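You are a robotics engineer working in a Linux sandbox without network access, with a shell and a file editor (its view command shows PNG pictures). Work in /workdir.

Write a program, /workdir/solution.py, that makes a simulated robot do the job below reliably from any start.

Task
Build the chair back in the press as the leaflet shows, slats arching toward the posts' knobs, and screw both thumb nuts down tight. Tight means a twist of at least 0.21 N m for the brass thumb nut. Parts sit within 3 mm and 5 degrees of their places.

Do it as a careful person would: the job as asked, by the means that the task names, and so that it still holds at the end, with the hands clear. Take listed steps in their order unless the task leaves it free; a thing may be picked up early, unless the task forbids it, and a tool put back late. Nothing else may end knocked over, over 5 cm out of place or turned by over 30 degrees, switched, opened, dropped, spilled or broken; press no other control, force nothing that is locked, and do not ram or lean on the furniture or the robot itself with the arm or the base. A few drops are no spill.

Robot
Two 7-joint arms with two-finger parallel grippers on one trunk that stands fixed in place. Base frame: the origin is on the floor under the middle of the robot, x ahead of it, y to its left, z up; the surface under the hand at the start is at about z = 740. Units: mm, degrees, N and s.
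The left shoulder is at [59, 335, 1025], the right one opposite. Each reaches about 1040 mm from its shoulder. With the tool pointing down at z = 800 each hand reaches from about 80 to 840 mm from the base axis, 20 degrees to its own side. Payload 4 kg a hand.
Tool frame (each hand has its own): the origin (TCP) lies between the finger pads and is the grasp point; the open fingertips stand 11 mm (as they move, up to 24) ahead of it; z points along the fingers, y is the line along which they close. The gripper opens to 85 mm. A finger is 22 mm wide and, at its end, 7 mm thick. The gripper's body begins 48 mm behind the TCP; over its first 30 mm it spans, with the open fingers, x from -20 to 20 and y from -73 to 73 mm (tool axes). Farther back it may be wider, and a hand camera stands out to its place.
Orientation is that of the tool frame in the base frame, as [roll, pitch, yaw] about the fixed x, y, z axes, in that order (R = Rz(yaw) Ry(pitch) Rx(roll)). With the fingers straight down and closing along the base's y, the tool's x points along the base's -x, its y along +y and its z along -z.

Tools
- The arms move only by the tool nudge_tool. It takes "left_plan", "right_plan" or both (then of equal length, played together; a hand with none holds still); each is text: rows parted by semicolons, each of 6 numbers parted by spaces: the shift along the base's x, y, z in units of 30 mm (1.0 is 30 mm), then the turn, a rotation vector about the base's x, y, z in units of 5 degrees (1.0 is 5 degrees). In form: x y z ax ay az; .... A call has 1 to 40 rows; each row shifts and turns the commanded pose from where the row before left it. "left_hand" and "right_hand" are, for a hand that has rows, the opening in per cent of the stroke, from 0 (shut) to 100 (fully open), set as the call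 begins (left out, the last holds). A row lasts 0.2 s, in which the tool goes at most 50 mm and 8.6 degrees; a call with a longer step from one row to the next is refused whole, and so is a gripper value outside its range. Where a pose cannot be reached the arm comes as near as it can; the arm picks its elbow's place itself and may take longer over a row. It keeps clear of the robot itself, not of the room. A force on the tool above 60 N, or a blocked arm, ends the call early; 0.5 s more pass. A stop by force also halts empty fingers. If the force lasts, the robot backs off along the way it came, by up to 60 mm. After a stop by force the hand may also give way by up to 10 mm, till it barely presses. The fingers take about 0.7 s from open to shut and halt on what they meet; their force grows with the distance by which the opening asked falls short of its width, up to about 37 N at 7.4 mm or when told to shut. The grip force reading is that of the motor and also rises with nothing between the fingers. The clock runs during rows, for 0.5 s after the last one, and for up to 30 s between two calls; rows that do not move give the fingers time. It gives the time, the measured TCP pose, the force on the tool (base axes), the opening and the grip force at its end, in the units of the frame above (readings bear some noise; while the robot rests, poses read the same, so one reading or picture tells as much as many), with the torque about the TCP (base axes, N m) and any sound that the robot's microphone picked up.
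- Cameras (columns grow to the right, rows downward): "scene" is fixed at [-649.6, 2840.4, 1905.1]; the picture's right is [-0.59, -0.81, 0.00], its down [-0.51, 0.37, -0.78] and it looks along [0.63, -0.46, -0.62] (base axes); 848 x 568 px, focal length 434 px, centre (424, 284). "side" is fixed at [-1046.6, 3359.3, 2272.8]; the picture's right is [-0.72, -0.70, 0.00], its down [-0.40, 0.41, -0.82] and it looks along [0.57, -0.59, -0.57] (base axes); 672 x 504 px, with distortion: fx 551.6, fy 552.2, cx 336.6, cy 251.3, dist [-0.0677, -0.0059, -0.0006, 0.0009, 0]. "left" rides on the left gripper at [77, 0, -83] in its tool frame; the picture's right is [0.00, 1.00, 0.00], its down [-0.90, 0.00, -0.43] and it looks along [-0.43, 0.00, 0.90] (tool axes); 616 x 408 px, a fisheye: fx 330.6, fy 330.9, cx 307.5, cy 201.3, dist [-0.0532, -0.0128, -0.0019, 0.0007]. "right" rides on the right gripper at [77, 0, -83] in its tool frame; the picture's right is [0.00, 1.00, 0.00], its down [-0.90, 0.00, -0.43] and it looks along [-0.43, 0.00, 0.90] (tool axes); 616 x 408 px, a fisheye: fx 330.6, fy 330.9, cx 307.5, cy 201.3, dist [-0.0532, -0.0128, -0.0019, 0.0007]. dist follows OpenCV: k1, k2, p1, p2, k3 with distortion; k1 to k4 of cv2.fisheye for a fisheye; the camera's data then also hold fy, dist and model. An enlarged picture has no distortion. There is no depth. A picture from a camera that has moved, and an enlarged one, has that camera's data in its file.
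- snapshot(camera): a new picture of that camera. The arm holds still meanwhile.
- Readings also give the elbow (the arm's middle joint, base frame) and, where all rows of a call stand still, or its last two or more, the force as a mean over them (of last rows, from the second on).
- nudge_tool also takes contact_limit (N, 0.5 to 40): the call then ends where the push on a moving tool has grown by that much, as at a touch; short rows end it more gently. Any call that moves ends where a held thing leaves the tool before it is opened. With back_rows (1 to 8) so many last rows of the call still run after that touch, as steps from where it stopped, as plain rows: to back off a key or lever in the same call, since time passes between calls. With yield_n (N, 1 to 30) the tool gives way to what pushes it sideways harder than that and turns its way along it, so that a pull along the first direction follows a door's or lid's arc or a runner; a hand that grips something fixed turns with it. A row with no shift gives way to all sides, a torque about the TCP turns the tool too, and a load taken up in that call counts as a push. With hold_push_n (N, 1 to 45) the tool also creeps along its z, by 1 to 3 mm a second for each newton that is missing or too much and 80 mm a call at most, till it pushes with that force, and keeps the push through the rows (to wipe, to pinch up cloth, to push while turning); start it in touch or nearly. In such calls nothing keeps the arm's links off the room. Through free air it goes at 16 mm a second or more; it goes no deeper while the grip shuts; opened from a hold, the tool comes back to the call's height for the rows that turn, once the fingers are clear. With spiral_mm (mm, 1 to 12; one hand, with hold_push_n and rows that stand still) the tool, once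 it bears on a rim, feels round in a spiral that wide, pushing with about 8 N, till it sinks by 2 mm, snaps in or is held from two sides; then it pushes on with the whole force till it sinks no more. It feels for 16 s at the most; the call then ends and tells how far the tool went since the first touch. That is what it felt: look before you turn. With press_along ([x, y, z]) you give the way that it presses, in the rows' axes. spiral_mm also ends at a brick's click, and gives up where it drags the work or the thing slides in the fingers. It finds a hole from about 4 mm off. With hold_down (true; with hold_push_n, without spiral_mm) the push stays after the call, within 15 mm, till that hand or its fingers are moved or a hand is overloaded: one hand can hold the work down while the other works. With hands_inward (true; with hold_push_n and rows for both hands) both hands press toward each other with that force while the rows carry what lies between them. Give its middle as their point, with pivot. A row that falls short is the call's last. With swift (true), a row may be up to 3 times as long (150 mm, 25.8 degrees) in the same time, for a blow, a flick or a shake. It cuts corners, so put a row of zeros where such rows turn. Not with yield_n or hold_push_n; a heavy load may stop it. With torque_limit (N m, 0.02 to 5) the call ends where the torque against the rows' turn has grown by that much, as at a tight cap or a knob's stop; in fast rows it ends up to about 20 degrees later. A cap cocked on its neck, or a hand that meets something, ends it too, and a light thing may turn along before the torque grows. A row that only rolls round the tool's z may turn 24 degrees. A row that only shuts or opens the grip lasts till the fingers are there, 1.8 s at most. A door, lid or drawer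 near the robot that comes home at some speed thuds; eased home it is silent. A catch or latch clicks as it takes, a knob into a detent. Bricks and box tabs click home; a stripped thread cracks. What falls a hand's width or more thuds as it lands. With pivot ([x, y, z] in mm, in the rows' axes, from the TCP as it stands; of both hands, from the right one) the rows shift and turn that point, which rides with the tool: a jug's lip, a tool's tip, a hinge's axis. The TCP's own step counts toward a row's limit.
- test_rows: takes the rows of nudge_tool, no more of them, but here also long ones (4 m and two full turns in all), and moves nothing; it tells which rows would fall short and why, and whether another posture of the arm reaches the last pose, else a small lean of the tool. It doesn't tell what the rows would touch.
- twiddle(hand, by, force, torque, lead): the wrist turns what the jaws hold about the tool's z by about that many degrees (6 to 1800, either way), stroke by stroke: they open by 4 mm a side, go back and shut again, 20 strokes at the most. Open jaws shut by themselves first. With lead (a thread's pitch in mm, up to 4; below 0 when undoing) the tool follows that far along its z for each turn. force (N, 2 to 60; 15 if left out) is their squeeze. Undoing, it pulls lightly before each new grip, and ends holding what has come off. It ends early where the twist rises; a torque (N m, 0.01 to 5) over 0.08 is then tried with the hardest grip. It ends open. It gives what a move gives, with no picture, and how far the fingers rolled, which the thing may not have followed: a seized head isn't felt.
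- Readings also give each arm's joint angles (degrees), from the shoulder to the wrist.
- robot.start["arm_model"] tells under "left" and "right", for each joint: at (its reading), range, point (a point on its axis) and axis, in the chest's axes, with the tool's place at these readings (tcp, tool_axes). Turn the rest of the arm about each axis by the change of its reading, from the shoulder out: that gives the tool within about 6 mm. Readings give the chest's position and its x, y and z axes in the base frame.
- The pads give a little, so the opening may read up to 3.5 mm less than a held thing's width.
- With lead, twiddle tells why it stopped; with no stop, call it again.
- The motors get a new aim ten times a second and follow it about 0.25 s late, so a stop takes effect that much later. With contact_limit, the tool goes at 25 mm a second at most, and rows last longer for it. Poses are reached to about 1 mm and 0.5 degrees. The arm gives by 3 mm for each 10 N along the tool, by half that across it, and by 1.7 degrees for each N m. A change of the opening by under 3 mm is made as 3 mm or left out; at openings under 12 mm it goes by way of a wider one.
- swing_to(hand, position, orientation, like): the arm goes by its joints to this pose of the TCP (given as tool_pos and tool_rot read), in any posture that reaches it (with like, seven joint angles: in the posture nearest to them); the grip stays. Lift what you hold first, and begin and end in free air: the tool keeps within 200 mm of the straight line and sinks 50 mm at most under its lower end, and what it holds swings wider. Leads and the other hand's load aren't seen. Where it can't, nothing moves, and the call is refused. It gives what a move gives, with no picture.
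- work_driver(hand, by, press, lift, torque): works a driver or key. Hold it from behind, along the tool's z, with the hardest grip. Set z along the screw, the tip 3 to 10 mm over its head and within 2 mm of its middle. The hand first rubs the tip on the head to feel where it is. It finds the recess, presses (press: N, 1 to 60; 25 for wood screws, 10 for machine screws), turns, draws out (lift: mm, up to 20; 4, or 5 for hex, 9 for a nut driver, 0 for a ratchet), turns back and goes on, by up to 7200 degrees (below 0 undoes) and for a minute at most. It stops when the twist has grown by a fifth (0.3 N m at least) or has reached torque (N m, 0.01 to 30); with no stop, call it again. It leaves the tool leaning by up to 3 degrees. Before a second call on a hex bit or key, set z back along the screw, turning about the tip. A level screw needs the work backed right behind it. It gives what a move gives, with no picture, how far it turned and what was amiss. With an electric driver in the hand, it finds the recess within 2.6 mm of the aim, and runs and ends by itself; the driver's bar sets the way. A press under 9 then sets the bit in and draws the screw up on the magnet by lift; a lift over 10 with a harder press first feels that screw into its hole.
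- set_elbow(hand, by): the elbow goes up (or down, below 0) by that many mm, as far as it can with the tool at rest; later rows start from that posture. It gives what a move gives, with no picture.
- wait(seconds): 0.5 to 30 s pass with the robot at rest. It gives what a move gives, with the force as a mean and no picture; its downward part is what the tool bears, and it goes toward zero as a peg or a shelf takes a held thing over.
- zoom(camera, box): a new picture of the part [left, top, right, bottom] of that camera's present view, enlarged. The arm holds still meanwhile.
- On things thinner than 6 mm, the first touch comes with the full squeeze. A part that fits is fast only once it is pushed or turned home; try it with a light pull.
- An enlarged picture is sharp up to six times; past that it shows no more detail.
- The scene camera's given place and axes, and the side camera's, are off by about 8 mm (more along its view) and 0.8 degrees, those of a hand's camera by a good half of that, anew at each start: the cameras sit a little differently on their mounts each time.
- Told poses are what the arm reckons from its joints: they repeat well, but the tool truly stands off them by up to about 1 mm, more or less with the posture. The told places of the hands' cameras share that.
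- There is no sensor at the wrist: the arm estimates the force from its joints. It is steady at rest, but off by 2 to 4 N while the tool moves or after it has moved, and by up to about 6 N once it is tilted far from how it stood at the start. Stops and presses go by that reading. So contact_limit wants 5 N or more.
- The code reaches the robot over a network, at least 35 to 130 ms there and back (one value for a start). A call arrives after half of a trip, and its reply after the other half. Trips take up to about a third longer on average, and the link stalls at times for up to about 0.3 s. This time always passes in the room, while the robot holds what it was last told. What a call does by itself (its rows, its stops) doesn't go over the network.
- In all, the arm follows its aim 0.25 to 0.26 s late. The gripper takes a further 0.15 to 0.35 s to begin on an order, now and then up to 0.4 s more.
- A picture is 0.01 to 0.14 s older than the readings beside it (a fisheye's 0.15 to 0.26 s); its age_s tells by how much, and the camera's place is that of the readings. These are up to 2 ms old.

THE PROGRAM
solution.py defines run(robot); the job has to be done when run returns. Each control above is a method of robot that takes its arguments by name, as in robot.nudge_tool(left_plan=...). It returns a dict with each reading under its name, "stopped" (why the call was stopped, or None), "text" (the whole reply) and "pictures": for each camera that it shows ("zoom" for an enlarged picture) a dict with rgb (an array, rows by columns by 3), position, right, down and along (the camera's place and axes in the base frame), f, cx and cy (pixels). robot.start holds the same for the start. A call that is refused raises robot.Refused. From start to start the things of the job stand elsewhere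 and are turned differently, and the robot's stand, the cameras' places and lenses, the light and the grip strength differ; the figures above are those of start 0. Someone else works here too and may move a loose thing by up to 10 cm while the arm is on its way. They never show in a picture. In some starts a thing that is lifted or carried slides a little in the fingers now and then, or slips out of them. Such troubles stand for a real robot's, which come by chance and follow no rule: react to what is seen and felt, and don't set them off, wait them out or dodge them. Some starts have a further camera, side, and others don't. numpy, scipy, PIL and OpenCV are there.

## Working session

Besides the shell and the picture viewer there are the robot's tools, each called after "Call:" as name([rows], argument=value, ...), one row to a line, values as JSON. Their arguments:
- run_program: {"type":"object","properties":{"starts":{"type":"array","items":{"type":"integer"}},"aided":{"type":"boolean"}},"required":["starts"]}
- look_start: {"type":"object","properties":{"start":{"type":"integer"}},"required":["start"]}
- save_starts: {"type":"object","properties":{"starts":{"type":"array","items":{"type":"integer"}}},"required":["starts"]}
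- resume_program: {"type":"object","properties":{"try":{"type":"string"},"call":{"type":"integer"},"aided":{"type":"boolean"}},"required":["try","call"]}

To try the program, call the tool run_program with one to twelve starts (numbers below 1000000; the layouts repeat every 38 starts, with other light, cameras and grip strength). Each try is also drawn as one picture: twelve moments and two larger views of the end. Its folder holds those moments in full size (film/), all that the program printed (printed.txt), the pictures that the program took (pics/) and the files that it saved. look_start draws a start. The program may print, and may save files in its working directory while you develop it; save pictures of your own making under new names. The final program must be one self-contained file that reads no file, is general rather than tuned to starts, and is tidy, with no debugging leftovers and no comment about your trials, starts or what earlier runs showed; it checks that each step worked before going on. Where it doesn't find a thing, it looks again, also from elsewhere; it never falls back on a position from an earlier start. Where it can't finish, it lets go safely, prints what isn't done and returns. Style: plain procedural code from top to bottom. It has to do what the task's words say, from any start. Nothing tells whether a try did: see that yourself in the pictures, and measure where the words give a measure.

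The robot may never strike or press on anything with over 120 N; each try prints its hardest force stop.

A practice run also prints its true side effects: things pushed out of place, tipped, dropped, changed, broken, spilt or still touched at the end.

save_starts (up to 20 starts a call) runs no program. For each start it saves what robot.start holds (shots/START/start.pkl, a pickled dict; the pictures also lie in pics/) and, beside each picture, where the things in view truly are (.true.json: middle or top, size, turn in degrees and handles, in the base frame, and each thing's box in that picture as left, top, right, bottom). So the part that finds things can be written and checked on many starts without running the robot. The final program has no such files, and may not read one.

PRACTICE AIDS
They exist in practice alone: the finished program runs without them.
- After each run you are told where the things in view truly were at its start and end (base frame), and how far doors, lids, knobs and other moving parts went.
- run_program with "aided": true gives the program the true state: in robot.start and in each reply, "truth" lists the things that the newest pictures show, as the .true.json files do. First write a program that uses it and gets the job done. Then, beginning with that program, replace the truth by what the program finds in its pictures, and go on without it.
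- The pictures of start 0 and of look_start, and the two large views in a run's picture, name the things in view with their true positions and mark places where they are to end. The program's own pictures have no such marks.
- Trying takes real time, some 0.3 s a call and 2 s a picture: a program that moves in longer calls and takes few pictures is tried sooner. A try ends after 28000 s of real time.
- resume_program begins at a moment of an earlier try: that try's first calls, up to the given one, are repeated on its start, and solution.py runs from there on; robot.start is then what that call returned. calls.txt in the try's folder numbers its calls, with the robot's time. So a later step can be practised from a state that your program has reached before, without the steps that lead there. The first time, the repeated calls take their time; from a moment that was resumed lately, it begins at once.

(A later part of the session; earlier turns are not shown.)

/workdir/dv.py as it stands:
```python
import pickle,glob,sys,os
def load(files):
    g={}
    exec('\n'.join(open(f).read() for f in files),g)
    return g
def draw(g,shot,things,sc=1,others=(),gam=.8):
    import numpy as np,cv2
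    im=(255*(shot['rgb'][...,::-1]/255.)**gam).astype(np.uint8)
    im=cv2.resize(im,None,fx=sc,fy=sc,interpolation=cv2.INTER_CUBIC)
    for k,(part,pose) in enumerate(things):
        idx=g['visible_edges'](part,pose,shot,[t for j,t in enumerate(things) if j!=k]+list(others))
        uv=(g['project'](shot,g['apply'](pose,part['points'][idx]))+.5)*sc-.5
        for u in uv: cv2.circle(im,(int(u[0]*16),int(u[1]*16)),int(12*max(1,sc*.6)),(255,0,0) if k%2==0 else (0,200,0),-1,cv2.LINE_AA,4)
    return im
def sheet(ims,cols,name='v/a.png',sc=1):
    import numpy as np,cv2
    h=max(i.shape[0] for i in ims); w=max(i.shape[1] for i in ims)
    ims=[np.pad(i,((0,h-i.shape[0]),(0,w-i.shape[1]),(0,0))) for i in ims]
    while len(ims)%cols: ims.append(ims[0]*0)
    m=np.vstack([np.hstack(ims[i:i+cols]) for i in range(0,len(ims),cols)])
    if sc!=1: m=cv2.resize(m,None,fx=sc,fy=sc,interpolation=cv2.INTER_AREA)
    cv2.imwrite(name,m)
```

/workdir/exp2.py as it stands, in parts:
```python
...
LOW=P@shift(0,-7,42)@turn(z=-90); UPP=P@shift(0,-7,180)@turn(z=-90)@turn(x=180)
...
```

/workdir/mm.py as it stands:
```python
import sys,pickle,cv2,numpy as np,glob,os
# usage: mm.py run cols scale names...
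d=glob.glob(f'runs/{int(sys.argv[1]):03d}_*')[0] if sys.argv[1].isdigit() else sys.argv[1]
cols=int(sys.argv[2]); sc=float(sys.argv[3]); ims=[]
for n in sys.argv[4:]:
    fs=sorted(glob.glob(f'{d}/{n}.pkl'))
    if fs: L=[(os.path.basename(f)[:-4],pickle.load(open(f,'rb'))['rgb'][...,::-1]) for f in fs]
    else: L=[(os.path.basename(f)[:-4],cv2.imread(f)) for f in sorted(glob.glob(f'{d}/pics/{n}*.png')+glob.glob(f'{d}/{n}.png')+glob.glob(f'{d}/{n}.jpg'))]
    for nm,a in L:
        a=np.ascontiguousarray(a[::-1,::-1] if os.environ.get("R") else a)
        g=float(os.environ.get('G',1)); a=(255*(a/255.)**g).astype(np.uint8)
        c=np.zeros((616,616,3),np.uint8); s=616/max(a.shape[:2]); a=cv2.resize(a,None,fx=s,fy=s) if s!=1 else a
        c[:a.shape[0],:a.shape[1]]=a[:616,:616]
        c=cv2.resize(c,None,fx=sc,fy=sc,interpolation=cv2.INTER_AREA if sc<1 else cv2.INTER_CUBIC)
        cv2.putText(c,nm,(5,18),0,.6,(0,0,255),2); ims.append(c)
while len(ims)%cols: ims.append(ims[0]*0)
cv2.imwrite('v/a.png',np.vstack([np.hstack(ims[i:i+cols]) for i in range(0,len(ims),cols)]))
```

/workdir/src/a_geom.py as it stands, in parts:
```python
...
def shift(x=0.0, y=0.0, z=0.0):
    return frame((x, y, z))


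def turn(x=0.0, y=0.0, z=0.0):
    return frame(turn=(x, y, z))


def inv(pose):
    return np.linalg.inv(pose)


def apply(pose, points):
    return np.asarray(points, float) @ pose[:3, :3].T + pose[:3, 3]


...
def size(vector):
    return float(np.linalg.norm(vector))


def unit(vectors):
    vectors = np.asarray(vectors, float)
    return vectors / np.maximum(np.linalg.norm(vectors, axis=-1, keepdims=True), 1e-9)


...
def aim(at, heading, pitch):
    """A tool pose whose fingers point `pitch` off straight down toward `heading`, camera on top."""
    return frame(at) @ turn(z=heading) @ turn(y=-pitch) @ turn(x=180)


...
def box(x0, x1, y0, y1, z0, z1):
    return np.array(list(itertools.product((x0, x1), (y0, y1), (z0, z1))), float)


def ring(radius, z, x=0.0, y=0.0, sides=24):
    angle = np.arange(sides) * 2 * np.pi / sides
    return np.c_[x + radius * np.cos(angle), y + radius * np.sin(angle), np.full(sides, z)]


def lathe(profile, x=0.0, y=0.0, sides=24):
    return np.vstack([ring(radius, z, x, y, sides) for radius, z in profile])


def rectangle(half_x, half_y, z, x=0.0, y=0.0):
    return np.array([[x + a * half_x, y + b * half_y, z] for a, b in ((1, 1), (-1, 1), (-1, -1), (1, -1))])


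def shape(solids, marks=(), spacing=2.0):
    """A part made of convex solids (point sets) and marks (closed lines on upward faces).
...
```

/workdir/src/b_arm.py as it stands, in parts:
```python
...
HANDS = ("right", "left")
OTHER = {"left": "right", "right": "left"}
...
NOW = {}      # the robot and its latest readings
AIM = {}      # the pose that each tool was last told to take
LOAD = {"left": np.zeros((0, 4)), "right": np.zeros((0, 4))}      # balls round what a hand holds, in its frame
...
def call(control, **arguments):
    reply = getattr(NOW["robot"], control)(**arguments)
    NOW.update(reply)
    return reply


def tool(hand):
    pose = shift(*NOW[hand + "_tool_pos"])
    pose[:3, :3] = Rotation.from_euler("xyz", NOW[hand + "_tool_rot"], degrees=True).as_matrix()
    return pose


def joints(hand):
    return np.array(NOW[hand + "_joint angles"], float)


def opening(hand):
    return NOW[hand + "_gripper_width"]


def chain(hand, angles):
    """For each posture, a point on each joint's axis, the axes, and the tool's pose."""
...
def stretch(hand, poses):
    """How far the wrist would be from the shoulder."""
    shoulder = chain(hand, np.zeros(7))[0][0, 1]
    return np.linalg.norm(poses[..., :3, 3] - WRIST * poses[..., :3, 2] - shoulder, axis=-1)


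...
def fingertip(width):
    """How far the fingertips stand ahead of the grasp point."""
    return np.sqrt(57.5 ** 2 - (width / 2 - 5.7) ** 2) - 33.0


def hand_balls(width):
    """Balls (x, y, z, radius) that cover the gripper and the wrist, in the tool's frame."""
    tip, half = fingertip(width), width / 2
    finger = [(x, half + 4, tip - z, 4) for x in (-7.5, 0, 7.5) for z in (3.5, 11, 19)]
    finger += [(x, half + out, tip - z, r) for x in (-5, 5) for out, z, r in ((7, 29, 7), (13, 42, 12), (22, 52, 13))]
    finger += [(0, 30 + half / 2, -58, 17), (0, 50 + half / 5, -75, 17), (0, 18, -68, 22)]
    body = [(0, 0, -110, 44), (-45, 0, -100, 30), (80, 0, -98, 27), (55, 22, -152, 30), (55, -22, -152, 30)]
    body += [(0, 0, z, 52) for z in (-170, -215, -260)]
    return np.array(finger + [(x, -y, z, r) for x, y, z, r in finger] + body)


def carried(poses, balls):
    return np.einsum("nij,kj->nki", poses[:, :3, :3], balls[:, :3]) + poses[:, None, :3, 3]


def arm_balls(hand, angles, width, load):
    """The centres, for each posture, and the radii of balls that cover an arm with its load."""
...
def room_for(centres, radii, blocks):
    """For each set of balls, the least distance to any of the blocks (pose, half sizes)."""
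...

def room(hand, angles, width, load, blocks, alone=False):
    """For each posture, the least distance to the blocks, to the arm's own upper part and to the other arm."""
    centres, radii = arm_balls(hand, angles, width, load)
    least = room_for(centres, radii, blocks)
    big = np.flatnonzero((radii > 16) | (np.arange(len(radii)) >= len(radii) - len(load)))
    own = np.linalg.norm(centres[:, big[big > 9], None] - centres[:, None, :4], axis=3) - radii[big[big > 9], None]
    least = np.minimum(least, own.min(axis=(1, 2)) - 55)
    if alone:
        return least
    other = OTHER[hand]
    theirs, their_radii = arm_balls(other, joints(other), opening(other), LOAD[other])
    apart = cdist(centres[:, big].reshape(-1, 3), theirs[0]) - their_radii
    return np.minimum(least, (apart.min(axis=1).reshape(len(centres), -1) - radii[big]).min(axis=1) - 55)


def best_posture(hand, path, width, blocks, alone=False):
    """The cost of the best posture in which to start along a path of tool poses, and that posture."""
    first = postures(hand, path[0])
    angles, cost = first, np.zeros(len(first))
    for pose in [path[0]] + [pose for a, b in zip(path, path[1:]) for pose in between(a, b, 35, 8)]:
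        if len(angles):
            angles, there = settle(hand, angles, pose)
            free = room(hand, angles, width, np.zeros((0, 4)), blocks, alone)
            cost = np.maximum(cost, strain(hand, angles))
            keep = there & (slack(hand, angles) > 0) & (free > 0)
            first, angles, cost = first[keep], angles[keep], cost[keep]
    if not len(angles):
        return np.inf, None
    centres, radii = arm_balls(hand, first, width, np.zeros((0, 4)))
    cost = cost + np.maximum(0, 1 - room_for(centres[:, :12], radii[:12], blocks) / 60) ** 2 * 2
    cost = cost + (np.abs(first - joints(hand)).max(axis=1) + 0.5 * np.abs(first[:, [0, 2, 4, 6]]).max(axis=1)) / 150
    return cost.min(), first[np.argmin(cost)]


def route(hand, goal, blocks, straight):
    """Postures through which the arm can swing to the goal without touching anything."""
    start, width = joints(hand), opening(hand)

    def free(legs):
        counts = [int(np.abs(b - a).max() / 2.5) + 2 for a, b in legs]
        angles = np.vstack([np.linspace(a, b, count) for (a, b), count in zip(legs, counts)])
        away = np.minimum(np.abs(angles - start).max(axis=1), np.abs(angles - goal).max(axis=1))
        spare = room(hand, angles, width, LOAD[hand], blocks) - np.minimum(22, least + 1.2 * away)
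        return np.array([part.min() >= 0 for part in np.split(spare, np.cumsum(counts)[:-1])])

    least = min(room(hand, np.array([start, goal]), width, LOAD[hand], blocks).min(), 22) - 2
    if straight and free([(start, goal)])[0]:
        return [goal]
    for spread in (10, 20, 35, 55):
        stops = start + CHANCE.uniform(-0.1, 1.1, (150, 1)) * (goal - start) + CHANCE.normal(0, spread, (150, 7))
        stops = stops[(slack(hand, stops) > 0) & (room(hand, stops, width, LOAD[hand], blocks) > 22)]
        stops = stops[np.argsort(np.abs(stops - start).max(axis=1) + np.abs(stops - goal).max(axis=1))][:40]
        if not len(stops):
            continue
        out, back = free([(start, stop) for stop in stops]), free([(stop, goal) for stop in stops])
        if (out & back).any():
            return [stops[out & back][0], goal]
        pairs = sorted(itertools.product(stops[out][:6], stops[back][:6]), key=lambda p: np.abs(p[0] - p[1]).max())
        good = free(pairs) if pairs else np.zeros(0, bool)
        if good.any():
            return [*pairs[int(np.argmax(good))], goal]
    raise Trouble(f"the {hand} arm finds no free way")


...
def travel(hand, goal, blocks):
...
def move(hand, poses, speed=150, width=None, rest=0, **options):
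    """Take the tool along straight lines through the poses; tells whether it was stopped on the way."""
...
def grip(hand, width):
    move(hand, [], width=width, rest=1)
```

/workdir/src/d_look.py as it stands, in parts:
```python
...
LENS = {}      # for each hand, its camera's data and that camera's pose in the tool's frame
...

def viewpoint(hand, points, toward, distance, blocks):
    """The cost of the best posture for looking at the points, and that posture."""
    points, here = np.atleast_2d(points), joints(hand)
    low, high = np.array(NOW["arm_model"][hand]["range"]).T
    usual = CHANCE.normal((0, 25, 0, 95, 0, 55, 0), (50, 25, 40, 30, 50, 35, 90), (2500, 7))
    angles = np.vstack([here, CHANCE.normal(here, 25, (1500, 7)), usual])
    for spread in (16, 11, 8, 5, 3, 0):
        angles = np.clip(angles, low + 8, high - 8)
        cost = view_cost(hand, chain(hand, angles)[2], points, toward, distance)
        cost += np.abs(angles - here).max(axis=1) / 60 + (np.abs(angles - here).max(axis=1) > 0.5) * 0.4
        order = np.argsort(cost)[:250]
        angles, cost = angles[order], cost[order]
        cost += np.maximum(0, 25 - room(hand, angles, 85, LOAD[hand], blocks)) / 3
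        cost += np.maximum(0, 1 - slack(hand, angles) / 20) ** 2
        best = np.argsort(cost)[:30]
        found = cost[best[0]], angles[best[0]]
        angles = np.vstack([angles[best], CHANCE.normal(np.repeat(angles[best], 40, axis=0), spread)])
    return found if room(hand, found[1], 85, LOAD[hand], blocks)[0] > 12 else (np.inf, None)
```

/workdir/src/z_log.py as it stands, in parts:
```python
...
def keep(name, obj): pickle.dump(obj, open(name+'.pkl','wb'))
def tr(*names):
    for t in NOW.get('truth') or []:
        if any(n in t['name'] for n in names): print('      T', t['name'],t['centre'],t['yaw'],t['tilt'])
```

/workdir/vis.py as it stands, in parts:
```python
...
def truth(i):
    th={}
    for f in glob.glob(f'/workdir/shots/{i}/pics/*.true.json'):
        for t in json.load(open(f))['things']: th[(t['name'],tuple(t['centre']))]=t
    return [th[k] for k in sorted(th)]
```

View /workdir/v/a.png

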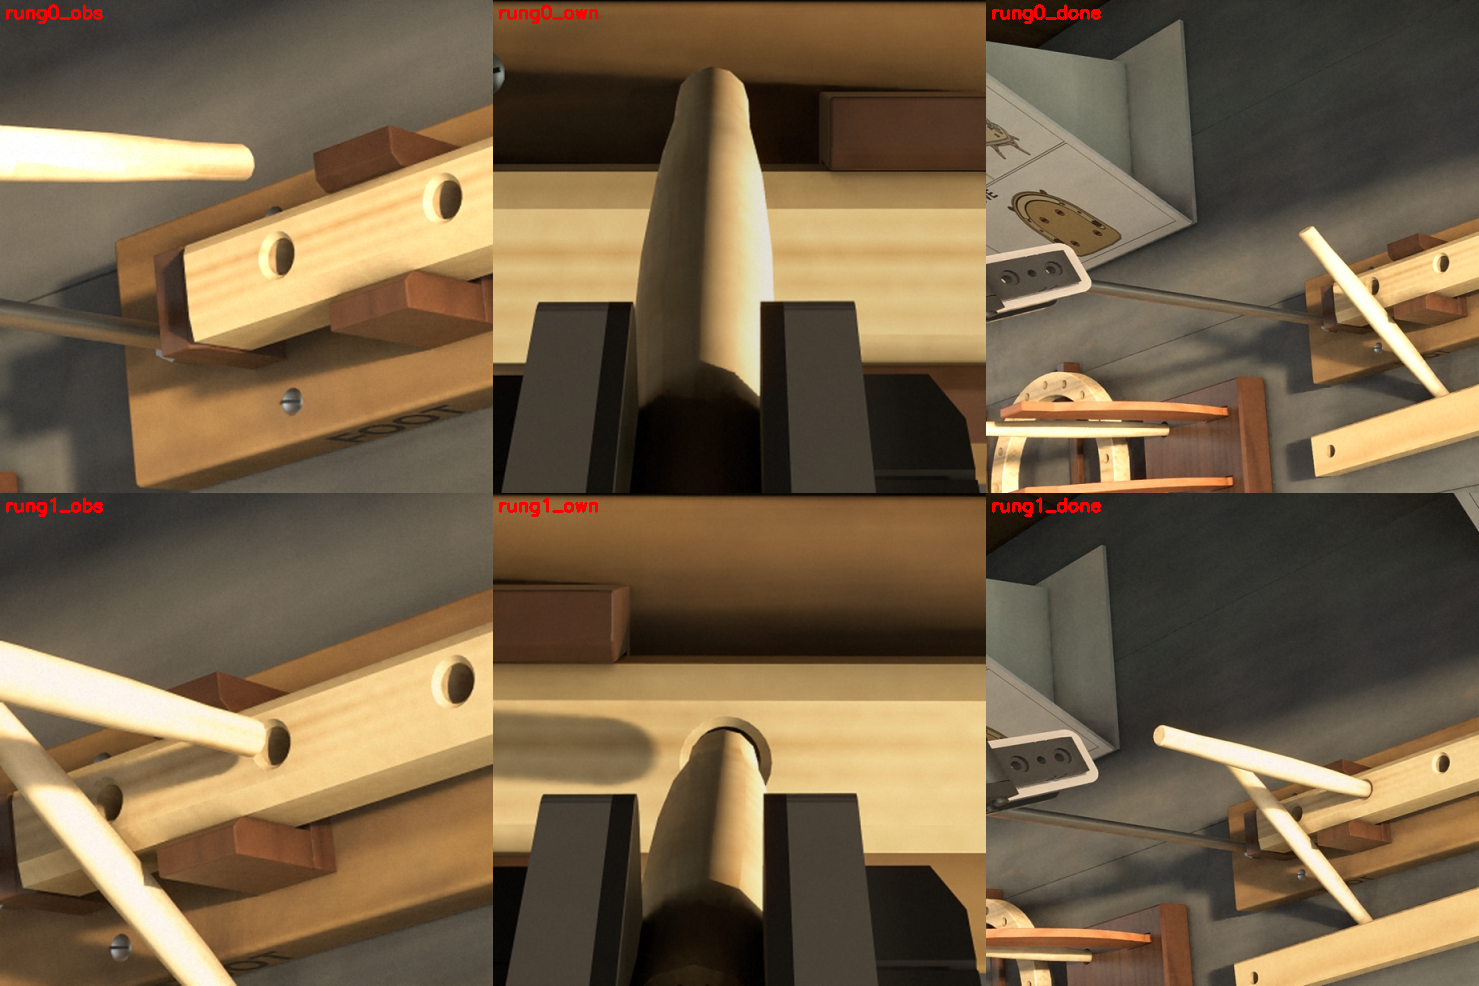

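```bash
cd /workdir; python3 - <<'E'
s=open('src/b_arm.py').read()
a=s.index('    def free(legs):'); b=s.index('    if straight and free')
s=s[:a]+'''    ends = np.array([start, goal])
    tight = room(hand, ends, width, LOAD[hand], blocks) - 2

    def free(legs):
        counts = [int(np.abs(b - a).max() / 1.6) + 2 for a, b in legs]
        angles = np.vstack([np.linspace(a, b, count) for (a, b), count in zip(legs, counts)])
        wanted = (tight + 1.5 * np.abs(angles[:, None] - ends).max(axis=2)).min(axis=1)
        spare = room(hand, angles, width, LOAD[hand], blocks) - np.minimum(22, wanted)
        return np.array([part.min() >= 0 for part in np.split(spare, np.cumsum(counts)[:-1])])

'''+s[b:]
s=s.replace('''    body = [(0, 0, -110, 44), (-45, 0, -100, 30), (80, 0, -98, 27), (55, 22, -152, 30), (55, -22, -152, 30)]
''','''    finger += [(-42, 10, -92, 18), (-42, 10, -110, 18), (55, 22, -152, 30)]
    body = [(0, 0, -110, 44), (80, 0, -98, 27)]
''')
s=s.replace('''    cost = cost + (np.abs(first - joints(hand)).max(axis=1) + 0.5 * np.abs(first[:, [0, 2, 4, 6]]).max(axis=1)) / 150''','''    cost = cost + np.abs(first - joints(hand)).max(axis=1) / 120 + ((first[:, 0::2] / 130) ** 2).sum(axis=1) / 2''')
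open('src/b_arm.py','w').write(s)
E
cat > src/e_parts.py <<'E'
# ---------------------------------------------------------------- the parts, each in its own frame

TABLE = 740.0
RUNG_HOLES, SLAT_SLOTS = (-167.0, -107.5, -48.0), (18.0, 78.0, 138.0)      # along a post, from its middle
CRADLES, RODS, ROD_TOP = (-115.0, 130.0), (-240.0, 240.0), 248.0            # on the press, from its middle


def block(x0, x1, y0, y1, z0, z1):
    return shift((x0 + x1) / 2, (y0 + y1) / 2, (z0 + z1) / 2), np.array([x1 - x0, y1 - y0, z1 - z0]) / 2


def holds(point, headings, width, pitches, depths, cost=0.0, liked=15):
    """Grasps (tool pose, width, cost) round a point, which the fingertips pass by one of the depths."""
    return [(aim(point, heading, pitch) @ shift(z=depth - fingertip(width)), width,
             cost + ((pitch - liked) / 45) ** 2 + (depths[0] - depth) / 8)
            for heading in headings for pitch in pitches for depth in depths]


def part(solids, marks, grasps, turns=(0,), flips=(0,), spacing=1.5):
    """A part's shape with the blocks and balls that cover it, its grasps and the turns that leave it alike."""
    out = shape(solids, marks, spacing)
    out["blocks"] = [block(*np.c_[points.min(axis=0), points.max(axis=0)].ravel()) for points in solids]
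    low, high = np.vstack(solids).min(axis=0), np.vstack(solids).max(axis=0)
    cells = np.ceil((high - low) / max(min(high - low), 14) - 0.2).clip(1).astype(int)
    out["balls"] = np.array([[*(low + (np.array(cell) + 0.5) * (high - low) / cells), size((high - low) / cells) / 2.3]
                             for cell in np.ndindex(*cells)])
    out["grasps"], out["alike"] = grasps, np.array([turn(z=z) @ turn(x=x) for z in turns for x in flips])
    return out


def make_press():
    solids = [box(-39.5, 39.5, -269.5, 269.5, 0, 19.6)]
    for y in CRADLES:
        solids.append(box(-25, 25, y - 13.8, y + 13.8, 19.6, 28))
        solids += [np.array([[side * x, y + end, z] for end in (-13.8, 13.8)
                             for x, z in ((14.35, 28), (25, 28), (25, 55), (17.35, 55), (14.35, 52))]) for side in (1, -1)]
    for y, side in ((-214.3, -1), (200.8, 1)):
        solids.append(np.array([[x, y + side * out, z] for x in (-15, 15)
                                for out, z in ((0, 19.6), (14, 19.6), (14, 50), (3.4, 50), (0, 46.6))]))
    solids += [lathe([(4, 26), (4, ROD_TOP - 1.2), (2.8, ROD_TOP)], 0, y) for y in RODS]
    return part(solids, (), [], spacing=2.0)


def make_post():
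    body = np.array([[x + way * inset, a * y, b * z] for x, way in ((-207, 1), (173, -1))
                     for inset, y, z in ((0, 14, 9), (3.5, 9, 14)) for a in (1, -1) for b in (1, -1)])
    knob = lathe([(6.2, 177.3), (11, 184.6), (11.5, 191.5), (8, 200.5), (3, 206.5)])[:, ::-1]
    marks = [ring(r, z, x) for x in RUNG_HOLES for r, z in ((5, 12.4), (6.6, 14))]
    marks += [rectangle(12.6 + out, 3.1 + out, 12.4 + out, x) for x in SLAT_SLOTS for out in (0, 1.6)]
    grasps = [(side @ pose, width, cost) for side in (np.eye(4), turn(x=180)) for x in (-12, -50, 25)
              for pose, width, cost in holds((x, 0, 0), (0, 180), 28, range(-30, 71, 10), (11, 7), abs(x + 12) / 30)]
    return part([body, knob], marks, grasps, spacing=2.0)


def make_rung():
    half = [(4.0, 69), (4.75, 68.2), (4.76, 55), (5.7, 35), (6.35, 15)]
    grasps = holds((0, 0, 55), (0,), 10.5, range(-55, 66, 10), (12, 5), liked=5)
    return part([lathe(half + [(6.5, 0)] + [(r, -z) for r, z in half])], (), grasps, range(0, 360, 15), (0, 180))


def make_slat():
    body = np.array([[x, y, 53 * z] for z in np.linspace(-1, 1, 13) for y in (-3, 3)
                     for x in (-12.5, 12.5 + 12.6 * np.cos(z * np.pi / 2))])
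    tenons = [np.vstack([rectangle(12.4, 3, 53 * end), rectangle(12.4, 3, 68.2 * end), rectangle(11.6, 2.2, 69 * end)])
              for end in (1, -1)]
    grasps = holds((0, 0, 54), (0, 180), 6, range(-30, 61, 10), (12,), liked=5)
    grasps += holds((0, 0, 62), (90, -90), 25, range(-55, 66, 10), (6, 4), cost=1.0)
    return part([body] + tenons, (), grasps, flips=(0, 180))


def make_saddle():
    solids = [box(-14, 14, -25, 25, 0, 12), box(-14, 14, 14.5, 25, -12, 0), box(-14, 14, -25, -14.5, -12, 0)]
    grasps = holds((0, 0, 2), (0,), 50, range(-20, 61, 10), (10, 6))
    grasps += holds((0, 0, 9), (90,), 28, range(-20, 61, 10), (6, 3), cost=0.5)
    return part(solids, (), grasps, (0, 180))


def make_bar():
    grasps = [grasp for x in (0, -40, 40)
              for grasp in holds((x, 0, 0), (0,), 30, range(-30, 71, 10), (7, 4, 1), abs(x) / 25)]
    return part([box(-260, 260, -15, 15, -10, 10)], [ring(5, 10, x) for x in RODS], grasps, (0, 180), (0, 180), 2.0)


def make_washer():
    grasps = holds((0, 0, 0), (0,), 24, range(0, 66, 10), (5,), liked=35)
    return part([lathe([(12, -1.5), (12, 1.5)])], [ring(4.5, 1.5)], grasps, range(0, 360, 15), (0, 180), 1.0)


def make_nut():
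    grasps = holds((0, 0, 1), (15,), 31, range(0, 66, 10), (6, 3), liked=25)
    return part([lathe([(16, -7.5), (16, 7.5)], sides=12)], [ring(4.3, 7.5)], grasps, range(0, 360, 30), spacing=1.0)


PARTS = {"press": make_press(), "post": make_post(), "rung": make_rung(), "slat": make_slat(),
         "saddle": make_saddle(), "bar": make_bar(), "washer": make_washer(), "nut": make_nut(),
         "rack": part([box(-62.5, 62.5, -80, 80, 0, 22)], (), [], spacing=2.0),
         "rest": part([box(-60, 60, -30, 30, 0, 8), box(-41, -29, -30, 30, 8, 15), box(29, 41, -30, 30, 8, 15)],
                      (), [], (0, 180))}
E
cat > src/g_plan.py <<'E'
# ---------------------------------------------------------------- choosing a grasp

THINGS = {}      # name -> pose of each thing whose place is known; a name begins with the thing's kind
BACK_OFF = 70.0


def part_of(name):
    return PARTS[name.split()[0]]


def blocks_but(*names):
    """What the arms must keep clear of: the room round the press, and all known things but the named ones."""
    press = THINGS["press"]
    fixed = [block(-345, 600, -600, 1500, -120, 1.2), block(-1500, 1500, -700, -486, -700, 1500),
             block(105, 330, -360, 200, 0, 280), block(330, 500, -700, 1500, 0, 1500),
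             block(-330, 330, 545, 1300, 0, 330)]
    out = [(press @ pose, half) for pose, half in fixed] + [block(-260, -110, -90, 90, 0, 2200)]
    return out + [(THINGS[name] @ pose, half) for name in THINGS if name not in names
                  for pose, half in part_of(name)["blocks"]]


def hand_room(poses, width, blocks):
    balls = hand_balls(width)
    return room_for(carried(poses, balls), balls[:, 3], blocks)


def pick_path(pose, lift):
    return [pose @ shift(z=-BACK_OFF), pose, shift(z=lift) @ pose]


def place_path(pose, drop):
    return [shift(z=drop) @ pose, pose, pose @ shift(z=-BACK_OFF)]


def rough_costs(hand, name, poses, height, width, blocks, part_pose):
    """For tool poses at a part, a quick cost (infinite where the hand won't fit) and the opening to come with."""
    cost, wide = np.full(len(poses), np.inf), np.zeros(len(poses))
    reach = np.array([stretch(hand, p) for p in (poses, shift(z=height) @ poses, poses @ shift(z=-BACK_OFF))])
    index = np.flatnonzero((reach.min(axis=0) > 262) & (reach.max(axis=0) < 729) & (poses[:, 2, 2] < -0.2))
    if len(index):
        index = index[hand_room(poses[index], width, blocks) > 0]
    own = [(part_pose @ pose, half) for pose, half in part_of(name)["blocks"]]
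    for extra in (6, 10, 16):
        if not len(index):
            break
        ways = [poses[index] @ shift(z=-back) for back in (0, 12, 25, 45)]
        spare = np.min([hand_room(way, width + extra, blocks) for way in ways], axis=0)
        index = index[(spare > 0) & (hand_room(poses[index], width + extra, own) > -1)]
        cost[index], wide[index] = (16 - extra) / 5, width + extra
    return cost + np.maximum(0, reach.max(axis=0) - 660) / 25 + np.maximum(0, 340 - reach.min(axis=0)) / 40, wide


def choose_grasp(name, goals, lift, drop, hands=HANDS):
    """The best way to take a thing from where it is to one of the goals (pose, cost), or None."""
    thing, blocks, options = part_of(name), blocks_but(name), []
    for hand in hands:
        for grasp, width, cost in thing["grasps"]:
            picks = THINGS[name] @ thing["alike"] @ grasp
            pick_cost, pick_wide = rough_costs(hand, name, picks, lift, width, blocks, THINGS[name])
            if not np.isfinite(pick_cost.min()):
                continue
            for goal, extra in goals:
                places = goal @ thing["alike"] @ grasp
                place_cost, place_wide = rough_costs(hand, name, places, drop, width, blocks, goal)
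                if np.isfinite(place_cost.min()):
                    options.append((cost + extra + pick_cost.min() + place_cost.min(), cost + extra, hand, grasp, width,
                                    (picks, pick_cost, pick_wide, pick_path, lift),
                                    (places, place_cost, place_wide, place_path, drop)))
    best = {"cost": np.inf}
    for count, (rough, cost, hand, grasp, width, *ends) in enumerate(sorted(options, key=lambda option: option[0])):
        if rough + 1.0 > best["cost"] or (count > 12 and "hand" in best):
            break
        chosen = []
        for poses, costs, wides, path, height in ends:
            order = [k for k in np.argsort(costs + facing(hand, poses))[:5] if np.isfinite(costs[k])]
            tried = [(costs[k] + best_posture(hand, path(poses[k], height), wides[k], blocks, True)[0], k) for k in order]
            extra, k = min(tried)
            cost += extra
            chosen += [poses[k], wides[k]]
        if cost < best["cost"]:
            best = dict(zip(("pick", "pick width", "place", "place width"), chosen), cost=cost, hand=hand, grasp=grasp,
                        width=width)
    return best if "hand" in best else None


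def facing(hand, poses):
    """A small cost for tool poses whose camera is not on the side away from the shoulder."""
    away = unit((poses[:, :3, 3] - chain(hand, np.zeros(7))[0][0, 1]) * (1, 1, 0))
    return 0.5 * (1 - (unit(poses[:, :3, 0] * (1, 1, 0)) * away).sum(axis=1))
E
cat > devtruth.py <<'E'
def load_truth(things):
    cnt={}
    kinds={'ash chair post':'post','short oak rung':'rung','arched cherry slat':'slat','walnut saddle block':'saddle','press bar':'bar','steel washer':'washer','brass thumb nut':'nut'}
    out={}
    for t in things:
        k=kinds.get(t['name'])
        if not k: continue
        T=shift(*t['centre'])@turn(z=t['yaw'])
        if k=='post':
            n='post upper' if t['tilt']>90 else 'post lower'
            if t['tilt']>90: T=T@turn(x=180)
        else:
            n='%s %d'%(k,cnt.get(k,0)); cnt[k]=cnt.get(k,0)+1
        if k=='slat': T=T@shift(x=-6.3)
        if k=='nut': T[2,3]=747.5
        if k=='washer': T[2,3]=756.5
        out[n]=T
    s=[out[n] for n in out if n.startswith('slat')]
    if len(s)==3:
        T=s[0].copy(); T[:3,3]=np.mean([a[:3,3] for a in s],0); T[2,3]=740; out['rack']=T@shift(x=-32.7)
    w=[out[n] for n in out if n.startswith('washer')]
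    if len(w)==2:
        T=w[0].copy(); T[:3,3]=(w[0][:3,3]+w[1][:3,3])/2; T[2,3]=740; out['rest']=T
    return out
def goals_of():
    P=THINGS['press']; LOW=P@shift(0,-7,42)@turn(z=-90)
    g={'post lower':LOW}
    for k in range(3): g['rung %d'%k]=LOW@shift(RUNG_HOLES[k],0,69)
    for k in range(3): g['slat %d'%k]=LOW@shift(SLAT_SLOTS[k],0,69)
    g['post upper']=LOW@shift(z=138)@turn(x=180)
    for k in range(2): g['saddle %d'%k]=P@shift(0,CRADLES[k],194)@turn(z=90)
    g['bar 0']=P@shift(z=216)@turn(z=90)
    for k in range(2): g['washer %d'%k]=P@shift(0,RODS[k],227.5+8)
    for k in range(2): g['nut %d'%k]=P@shift(0,RODS[k],248+7.5)
    return g
E
cat > t3.py <<'E'
from dv import *
import time,vis
g=load(['src/a_geom.py','src/b_arm.py','src/c_fit.py','src/d_look.py','src/e_parts.py','src/g_plan.py','devtruth.py']); globals().update(g)
np.set_printoptions(precision=0,suppress=True,linewidth=170)
NOW.update(pickle.load(open('shots/0/start.pkl','rb')))
for h in HANDS: NOW[h+'_joint angles']=[0,0,0,100,0,60,0]
THINGS.update(load_truth(vis.truth(0))); THINGS['press']=shift(603.05,9.36,740)
def hp(T):
    z=T[:3,2]; x=T[:3,0]; y=T[:3,1]; h=np.degrees(np.arctan2(y[0],-y[1])); f=np.array([np.cos(np.radians(h)),np.sin(np.radians(h)),0]); return '%s h%4.0f p%3.0f'%(T[:3,3],h,np.degrees(np.arctan2(z@f,-z[2])))
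for n,goal in goals_of().items():
    t=time.time(); b=choose_grasp(n,[(goal,0)],50,40)
    print(n,'%.1fs'%(time.time()-t),b and (b['hand'],round(b['cost'],1),b['width'],hp(b['pick']),b['pick width'],hp(b['place']),b['place width']))
    THINGS[n]=goal
E
python3 t3.py
```

```text
post lower 1.9s ('right', np.float64(1.0), 28, '[361. -24. 767.] h  88 p 10', np.float64(44.0), '[603.  12. 795.] h  90 p 10', np.float64(44.0))
rung 0 1.0s ('left', np.float64(0.5), 10.5, '[449. 453. 885.] h  30 p  5', np.float64(26.5), '[602. 170. 918.] h -15 p  5', np.float64(26.5))
rung 1 0.9s ('left', np.float64(0.5), 10.5, '[504. 454. 885.] h  15 p  5', np.float64(26.5), '[602. 110. 918.] h -30 p  5', np.float64(26.5))
rung 2 0.8s ('left', np.float64(0.6), 10.5, '[559. 454. 885.] h  15 p  5', np.float64(26.5), '[602.  51. 918.] h -30 p  5', np.float64(26.5))
slat 0 0.7s ('left', np.float64(1.9), 6, '[451. 393. 884.] h -90 p 20', np.float64(22.0), '[603. -11. 917.] h -90 p 20', np.float64(22.0))
slat 1 0.6s ('left', np.float64(1.9), 6, '[506. 393. 884.] h -90 p 20', np.float64(22.0), '[603. -71. 917.] h -90 p 20', np.float64(22.0))
slat 2 0.6s ('left', np.float64(2.6), 25, '[553. 388. 896.] h  -0 p 25', np.float64(41.0), '[ 595. -136.  929.] h  -0 p 25', np.float64(41.0))
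post upper 1.8s ('left', np.float64(1.2), 28, '[419. 107. 767.] h -89 p 10', np.float64(44.0), '[603.  17. 933.] h -90 p 10', np.float64(44.0))
saddle 0 1.3s ('left', np.float64(2.2), 28, '[ 340. -367.  779.] h -84 p 30', np.float64(44.0), '[ 593. -106.  961.] h  -0 p 30', np.float64(44.0))
saddle 1 0.6s ('left', np.float64(2.3), 50, '[ 429. -347.  767.] h -29 p 30', np.float64(66.0), '[603. 147. 949.] h -90 p 30', np.float64(66.0))
bar 0 2.5s ('left', np.float64(1.9), 30, '[521.  37. 767.] h -88 p 30', np.float64(46.0), '[603.  19. 973.] h -90 p 30', np.float64(46.0))
washer 0 0.2s ('right', np.float64(0.6), 24, '[ 595. -383.  774.] h -32 p 20', np.float64(40.0), '[ 597. -232.  993.] h  15 p 20', np.float64(40.0))
washer 1 0.0s None
nut 0 0.4s ('right', np.float64(2.2), 31, '[ 358. -285.  768.] h-102 p 20', np.float64(47.0), '[ 596. -232. 1016.] h  15 p 20', np.float64(47.0))
nut 1 0.2s ('left', np.float64(5.9), 31, '[ 410. -411.  768.] h -52 p 20', np.float64(47.0), '[ 596.  251. 1016.] h -15 p 20', np.float64(47.0))
```

```bash
cd /workdir; cat >> t3.py <<'E'
THINGS.update({k:v for k,v in load_truth(vis.truth(0)).items() if k.startswith(('nut','washer 1'))})
n='washer 1'; th=part_of(n)
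for G,w,c in th['grasps']:
    picks=THINGS[n]@th['alike']@G; pl=goals_of()[n]@th['alike']@G
    print(c,rough_costs('right',n,picks,50,w,blocks_but(n),THINGS[n])[0].min(),rough_costs('right',n,pl,40,w,blocks_but(n),goals_of()[n])[0].min(), hand_room(picks,w,blocks_but(n)).max(), hand_room(pl,w,blocks_but(n)).max())
E
python3 t3.py | tail -7
```

```text
0.6049382716049383 0.0 inf 3.0 4.062257748298542
0.308641975308642 0.0 inf 1.720427037979789 2.794419737756102
0.1111111111111111 0.0 inf 0.5253099938786363 1.6150735105121319
0.012345679012345678 inf 1.4247187333483362 -0.5490381056766864 0.5619142675765048
0.012345679012345678 inf inf -1.4699737373275639 -0.331064811807515
0.1111111111111111 inf inf -2.209514737922177 -1.0357449506033678
0.308641975308642 inf inf -2.7451905283833185 -1.5333898254300111
```

```bash
cd /workdir; R=1 G=.7 python3 mm.py 4 3 1 wash nut0 sad1
```

```text
(no output)
```

View /workdir/v/a.png

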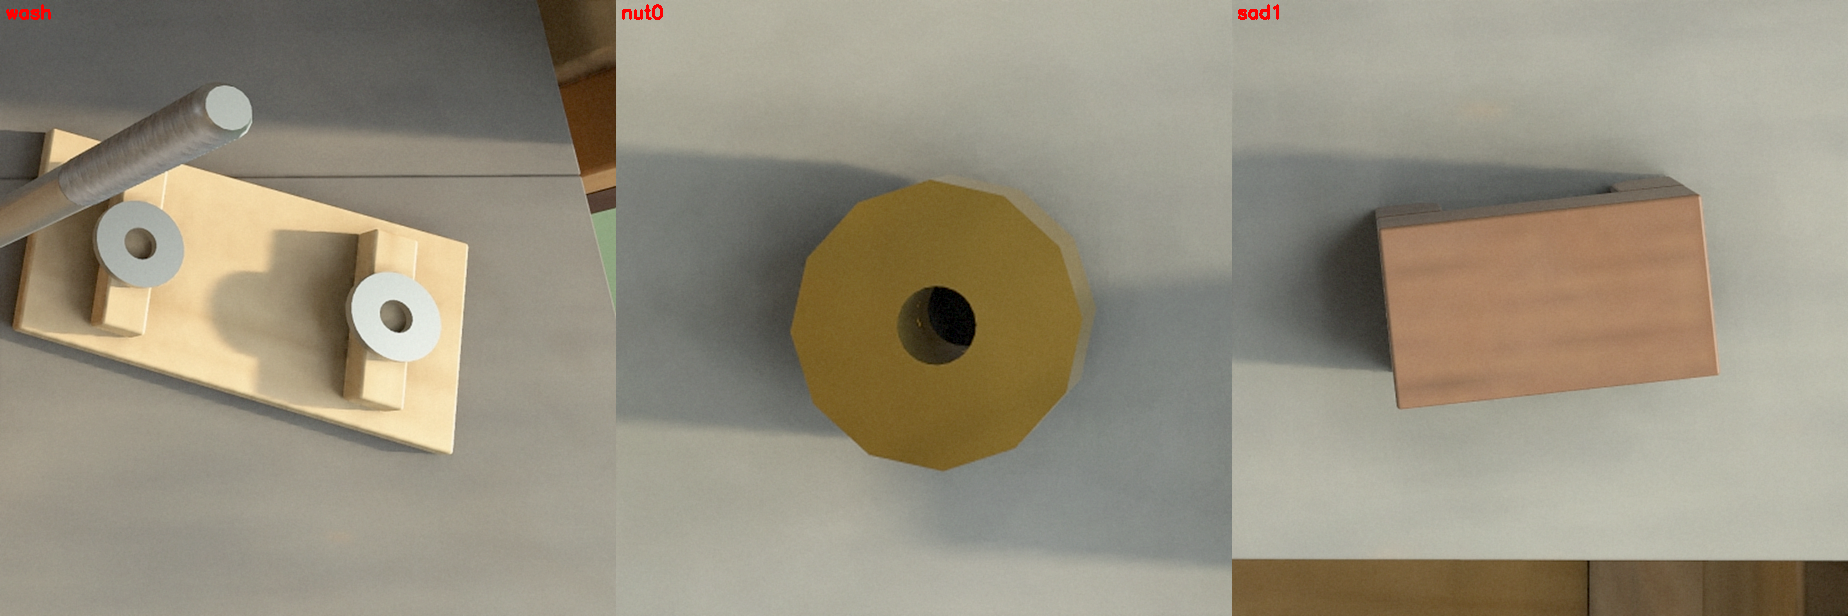

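```bash
cd /workdir; python3 - <<'E'
s=open('src/e_parts.py').read()
s=s.replace('''def holds(point, headings, width, pitches, depths, cost=0.0, liked=15):
    """Grasps (tool pose, width, cost) round a point, which the fingertips pass by one of the depths."""
    return [(aim(point, heading, pitch) @ shift(z=depth - fingertip(width)), width,
             cost + ((pitch - liked) / 45) ** 2 + (depths[0] - depth) / 8)
            for heading in headings for pitch in pitches for depth in depths]
''','''def holds(point, headings, width, pitches, depths, cost=0.0, liked=15):
    """Grasps (tool pose, width, cost) round a point, which the fingertips pass by one of the depths."""
    return [(aim(point, heading, pitch) @ shift(x=5 * np.sin(np.radians(pitch)), z=depth - fingertip(width)), width,
             cost + ((pitch - liked) / 45) ** 2 + (depths[0] - depth) / 8)
            for heading in headings for pitch in pitches for depth in depths]
''')
s=s.replace("box(-60, 60, -30, 30, 0, 8), box(-41, -29, -30, 30, 8, 15), box(29, 41, -30, 30, 8, 15)","box(-60, 60, -30, 30, 0, 3), box(-41, -29, -22, 22, 3, 15), box(29, 41, -22, 22, 3, 15)")
open('src/e_parts.py','w').write(s)
s=open('src/b_arm.py').read()
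a=s.index('def room(hand'); b=s.index('def best_posture')
s=s[:a]+'''def room(hand, angles, width, load, blocks, others=None):
    """For each posture, the least distance to the blocks, to the arm's own upper part and to the other arm.

    The other arm is taken as it stands, unless postures are given for it."""
    centres, radii = arm_balls(hand, angles, width, load)
    big = np.flatnonzero((radii > 16) | (np.arange(len(radii)) >= len(radii) - len(load)))
    own = np.linalg.norm(centres[:, big[big > 9], None] - centres[:, None, :4], axis=3) - radii[big[big > 9], None]
    least = np.minimum(room_for(centres, radii, blocks), own.min(axis=(1, 2)) - 55)
    other = OTHER[hand]
    for posture in [joints(other)] if others is None else others:
        theirs, their_radii = arm_balls(other, posture, opening(other), LOAD[other])
        apart = (cdist(centres[:, big].reshape(-1, 3), theirs[0]) - their_radii).min(axis=1)
        least = np.minimum(least, (apart.reshape(len(centres), -1) - radii[big]).min(axis=1) - 55)
    return least


'''+s[b:]
s=s.replace("def best_posture(hand, path, width, blocks, alone=False):","def best_posture(hand, path, width, blocks, others=None):").replace("blocks, alone)","blocks, others)")
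open('src/b_arm.py','w').write(s)
s=open('src/g_plan.py').read()
s=s.replace("blocks, True)[0], k)","blocks, [])[0], k)")
s=s.replace("    return cost + np.maximum(0, reach.max","    across = np.maximum(0, poses[:, 1, 3] * (1 if hand == \"right\" else -1) - 60) / 200\n    return cost + across + np.maximum(0, reach.max")
open('src/g_plan.py','w').write(s)
s=open('src/d_look.py').read()
s=s.replace("def viewpoint(hand, points, toward, distance, blocks):","def viewpoint(hand, points, toward, distance, blocks, others=None):").replace("LOAD[hand], blocks)","LOAD[hand], blocks, others)")
open('src/d_look.py','w').write(s)
E
cat > exp3.py <<'E'
def zoom(h, P, span, name):
    T=tool(h); c=apply(inv(T@LENS[h]['mount']),P)
    r = np.hypot(c[0], c[1]); t = np.arctan2(r, c[2]); td = t*(1-0.0532*t**2-0.0128*t**4-0.0019*t**6+0.0007*t**8)
    u,v=307.5+330.6*td*c[0]/max(r,1e-9), 201.3+330.9*td*c[1]/max(r,1e-9); s=max(330*span/size(c)/2,30)
    try: r=call('zoom',camera=h,box=[int(max(0,u-s)), int(max(0,v-s)), int(min(615,u+s)), int(min(407,v+s))])
    except NOW['robot'].Refused: return
    p=r['pictures']['zoom']; p['tool']=T; p['truth']=r.get('truth'); p['hand']=h; p['other']=tool(OTHER[h]); keep(name,p)
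def park(h):
    s=1 if h=='left' else -1
    travel(h,best_posture(h,[aim((380,s*330,1130),0,20)],85,blocks_but(),[])[1],blocks_but())
def goto(h,path,w,name):
    c,q=best_posture(h,path,w,blocks_but(name))
    if q is None:
        park(OTHER[h]); c,q=best_posture(h,path,w,blocks_but(name))
    travel(h,q,blocks_but() if not len(LOAD[h]) else blocks_but(name))
def view(h,pts,toward,d,others=None):
    if opening(h)<80: grip(h,85)
    c,q=viewpoint(h,np.array(pts,float),np.array(toward,float),d,blocks_but(),others); print('view',c)
    if q is None: park(h)
    else: travel(h,q,blocks_but())
def take(name,goal,lift,drop,hands=HANDS,watch=None):
    b=choose_grasp(name,[(goal,0)],lift,drop,hands); h=b['hand']; print('==',name,h,b['cost'],b['width'])
    goto(h,pick_path(b['pick'],lift),b['pick width'],name)
    move(h,[b['pick']],100,width=b['pick width']) if opening(h)<b['pick width']+5 and opening(h)>b['pick width']-5 else (grip(h,b['pick width']),move(h,[b['pick']],100))
    grip(h,0); balls=part_of(name)['balls']; LOAD[h]=np.c_[apply(inv(b['pick'])@THINGS[name],balls[:,:3]),balls[:,3]]
    move(h,[shift(z=lift)@b['pick']],100); del THINGS[name]
    if watch is not None:
        q=best_posture(h,place_path(b['place'],drop),b['place width'],blocks_but(name),[])[1]
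        view(OTHER[h],watch,(-1,.7 if h=='right' else -.7,.7),330,[joints(h),q])
    goto(h,place_path(b['place'],drop),b['place width'],name)
    return b,h
def let_go(name,goal,b):
    h=b['hand']; grip(h,b['place width']); LOAD[h]=np.zeros((0,4)); move(h,[AIM[h]@shift(z=-70)],100); THINGS[name]=goal
def simple(name,lift,drop,near,watch=None,over=2,limit=8):
    goal=GOALS[name]; b,h=take(name,goal,lift,drop,watch=watch)
    move(h,[shift(z=near)@b['place']],80)
    move(h,[shift(z=-over)@b['place']],25,contact_limit=limit)
    let_go(name,goal,b)
GOALS={}
def setup(robot,done=()):
    NOW.update(START,robot=robot); NOW.update(robot.start)
    for h in HANDS: AIM[h]=tool(h); LENS[h]={'mount':inv(shift(77,0,-83))}; m=np.eye(4); m[:3,:3]=np.array([[0,1,0],[-0.9027,0,-0.4302],[-0.4302,0,0.9027]]).T; m[:3,3]=(77,0,-83); LENS[h]['mount']=m
    THINGS.update(load_truth(TRUTH)); THINGS['press']=shift(603.05,9.36,740); GOALS.update(goals_of())
    for n in done: THINGS[n]=GOALS[n]
E
cat > mk.py <<'E'
import sys,pickle,vis
st=pickle.load(open('shots/0/start.pkl','rb'))
src=''.join(open(f).read()+'\n\n' for f in ['src/a_geom.py','src/b_arm.py','src/c_fit.py','src/d_look.py','src/e_parts.py','src/g_plan.py','src/z_log.py','devtruth.py','exp3.py',sys.argv[1]])
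src+='\nSTART=%r\nTRUTH=%r\n'%({k:st[k] for k in ('arm_model','chest position','chest axes')},vis.truth(0))
open('solution.py','w').write(src)
E
cat > e1.py <<'E'
def run(robot):
    setup(robot)
    park('left')
    simple('post lower',60,50,22)
    W=[(603,190,800),(603,-150,800),(603,190,920),(603,-150,920)]
    for n in ['rung 0','rung 1','rung 2','slat 0','slat 1','slat 2']:
        simple(n,45,40,17,W); zoom('right',GOALS[n][:3,3],200,n.replace(' ','')); tr(n[:4])
    view('left',[(603,190,920),(603,-150,920)],(0,.3,1),300); zoom('left',(603,110,920),170,'tops_a'); zoom('left',(603,-80,920),170,'tops_b')
    zoom('right',(603,110,900),170,'tops_c'); zoom('right',(603,-80,900),170,'tops_d'); tr('rung','slat','post')
E
python3 mk.py e1.py
```

```text
(no output)
```

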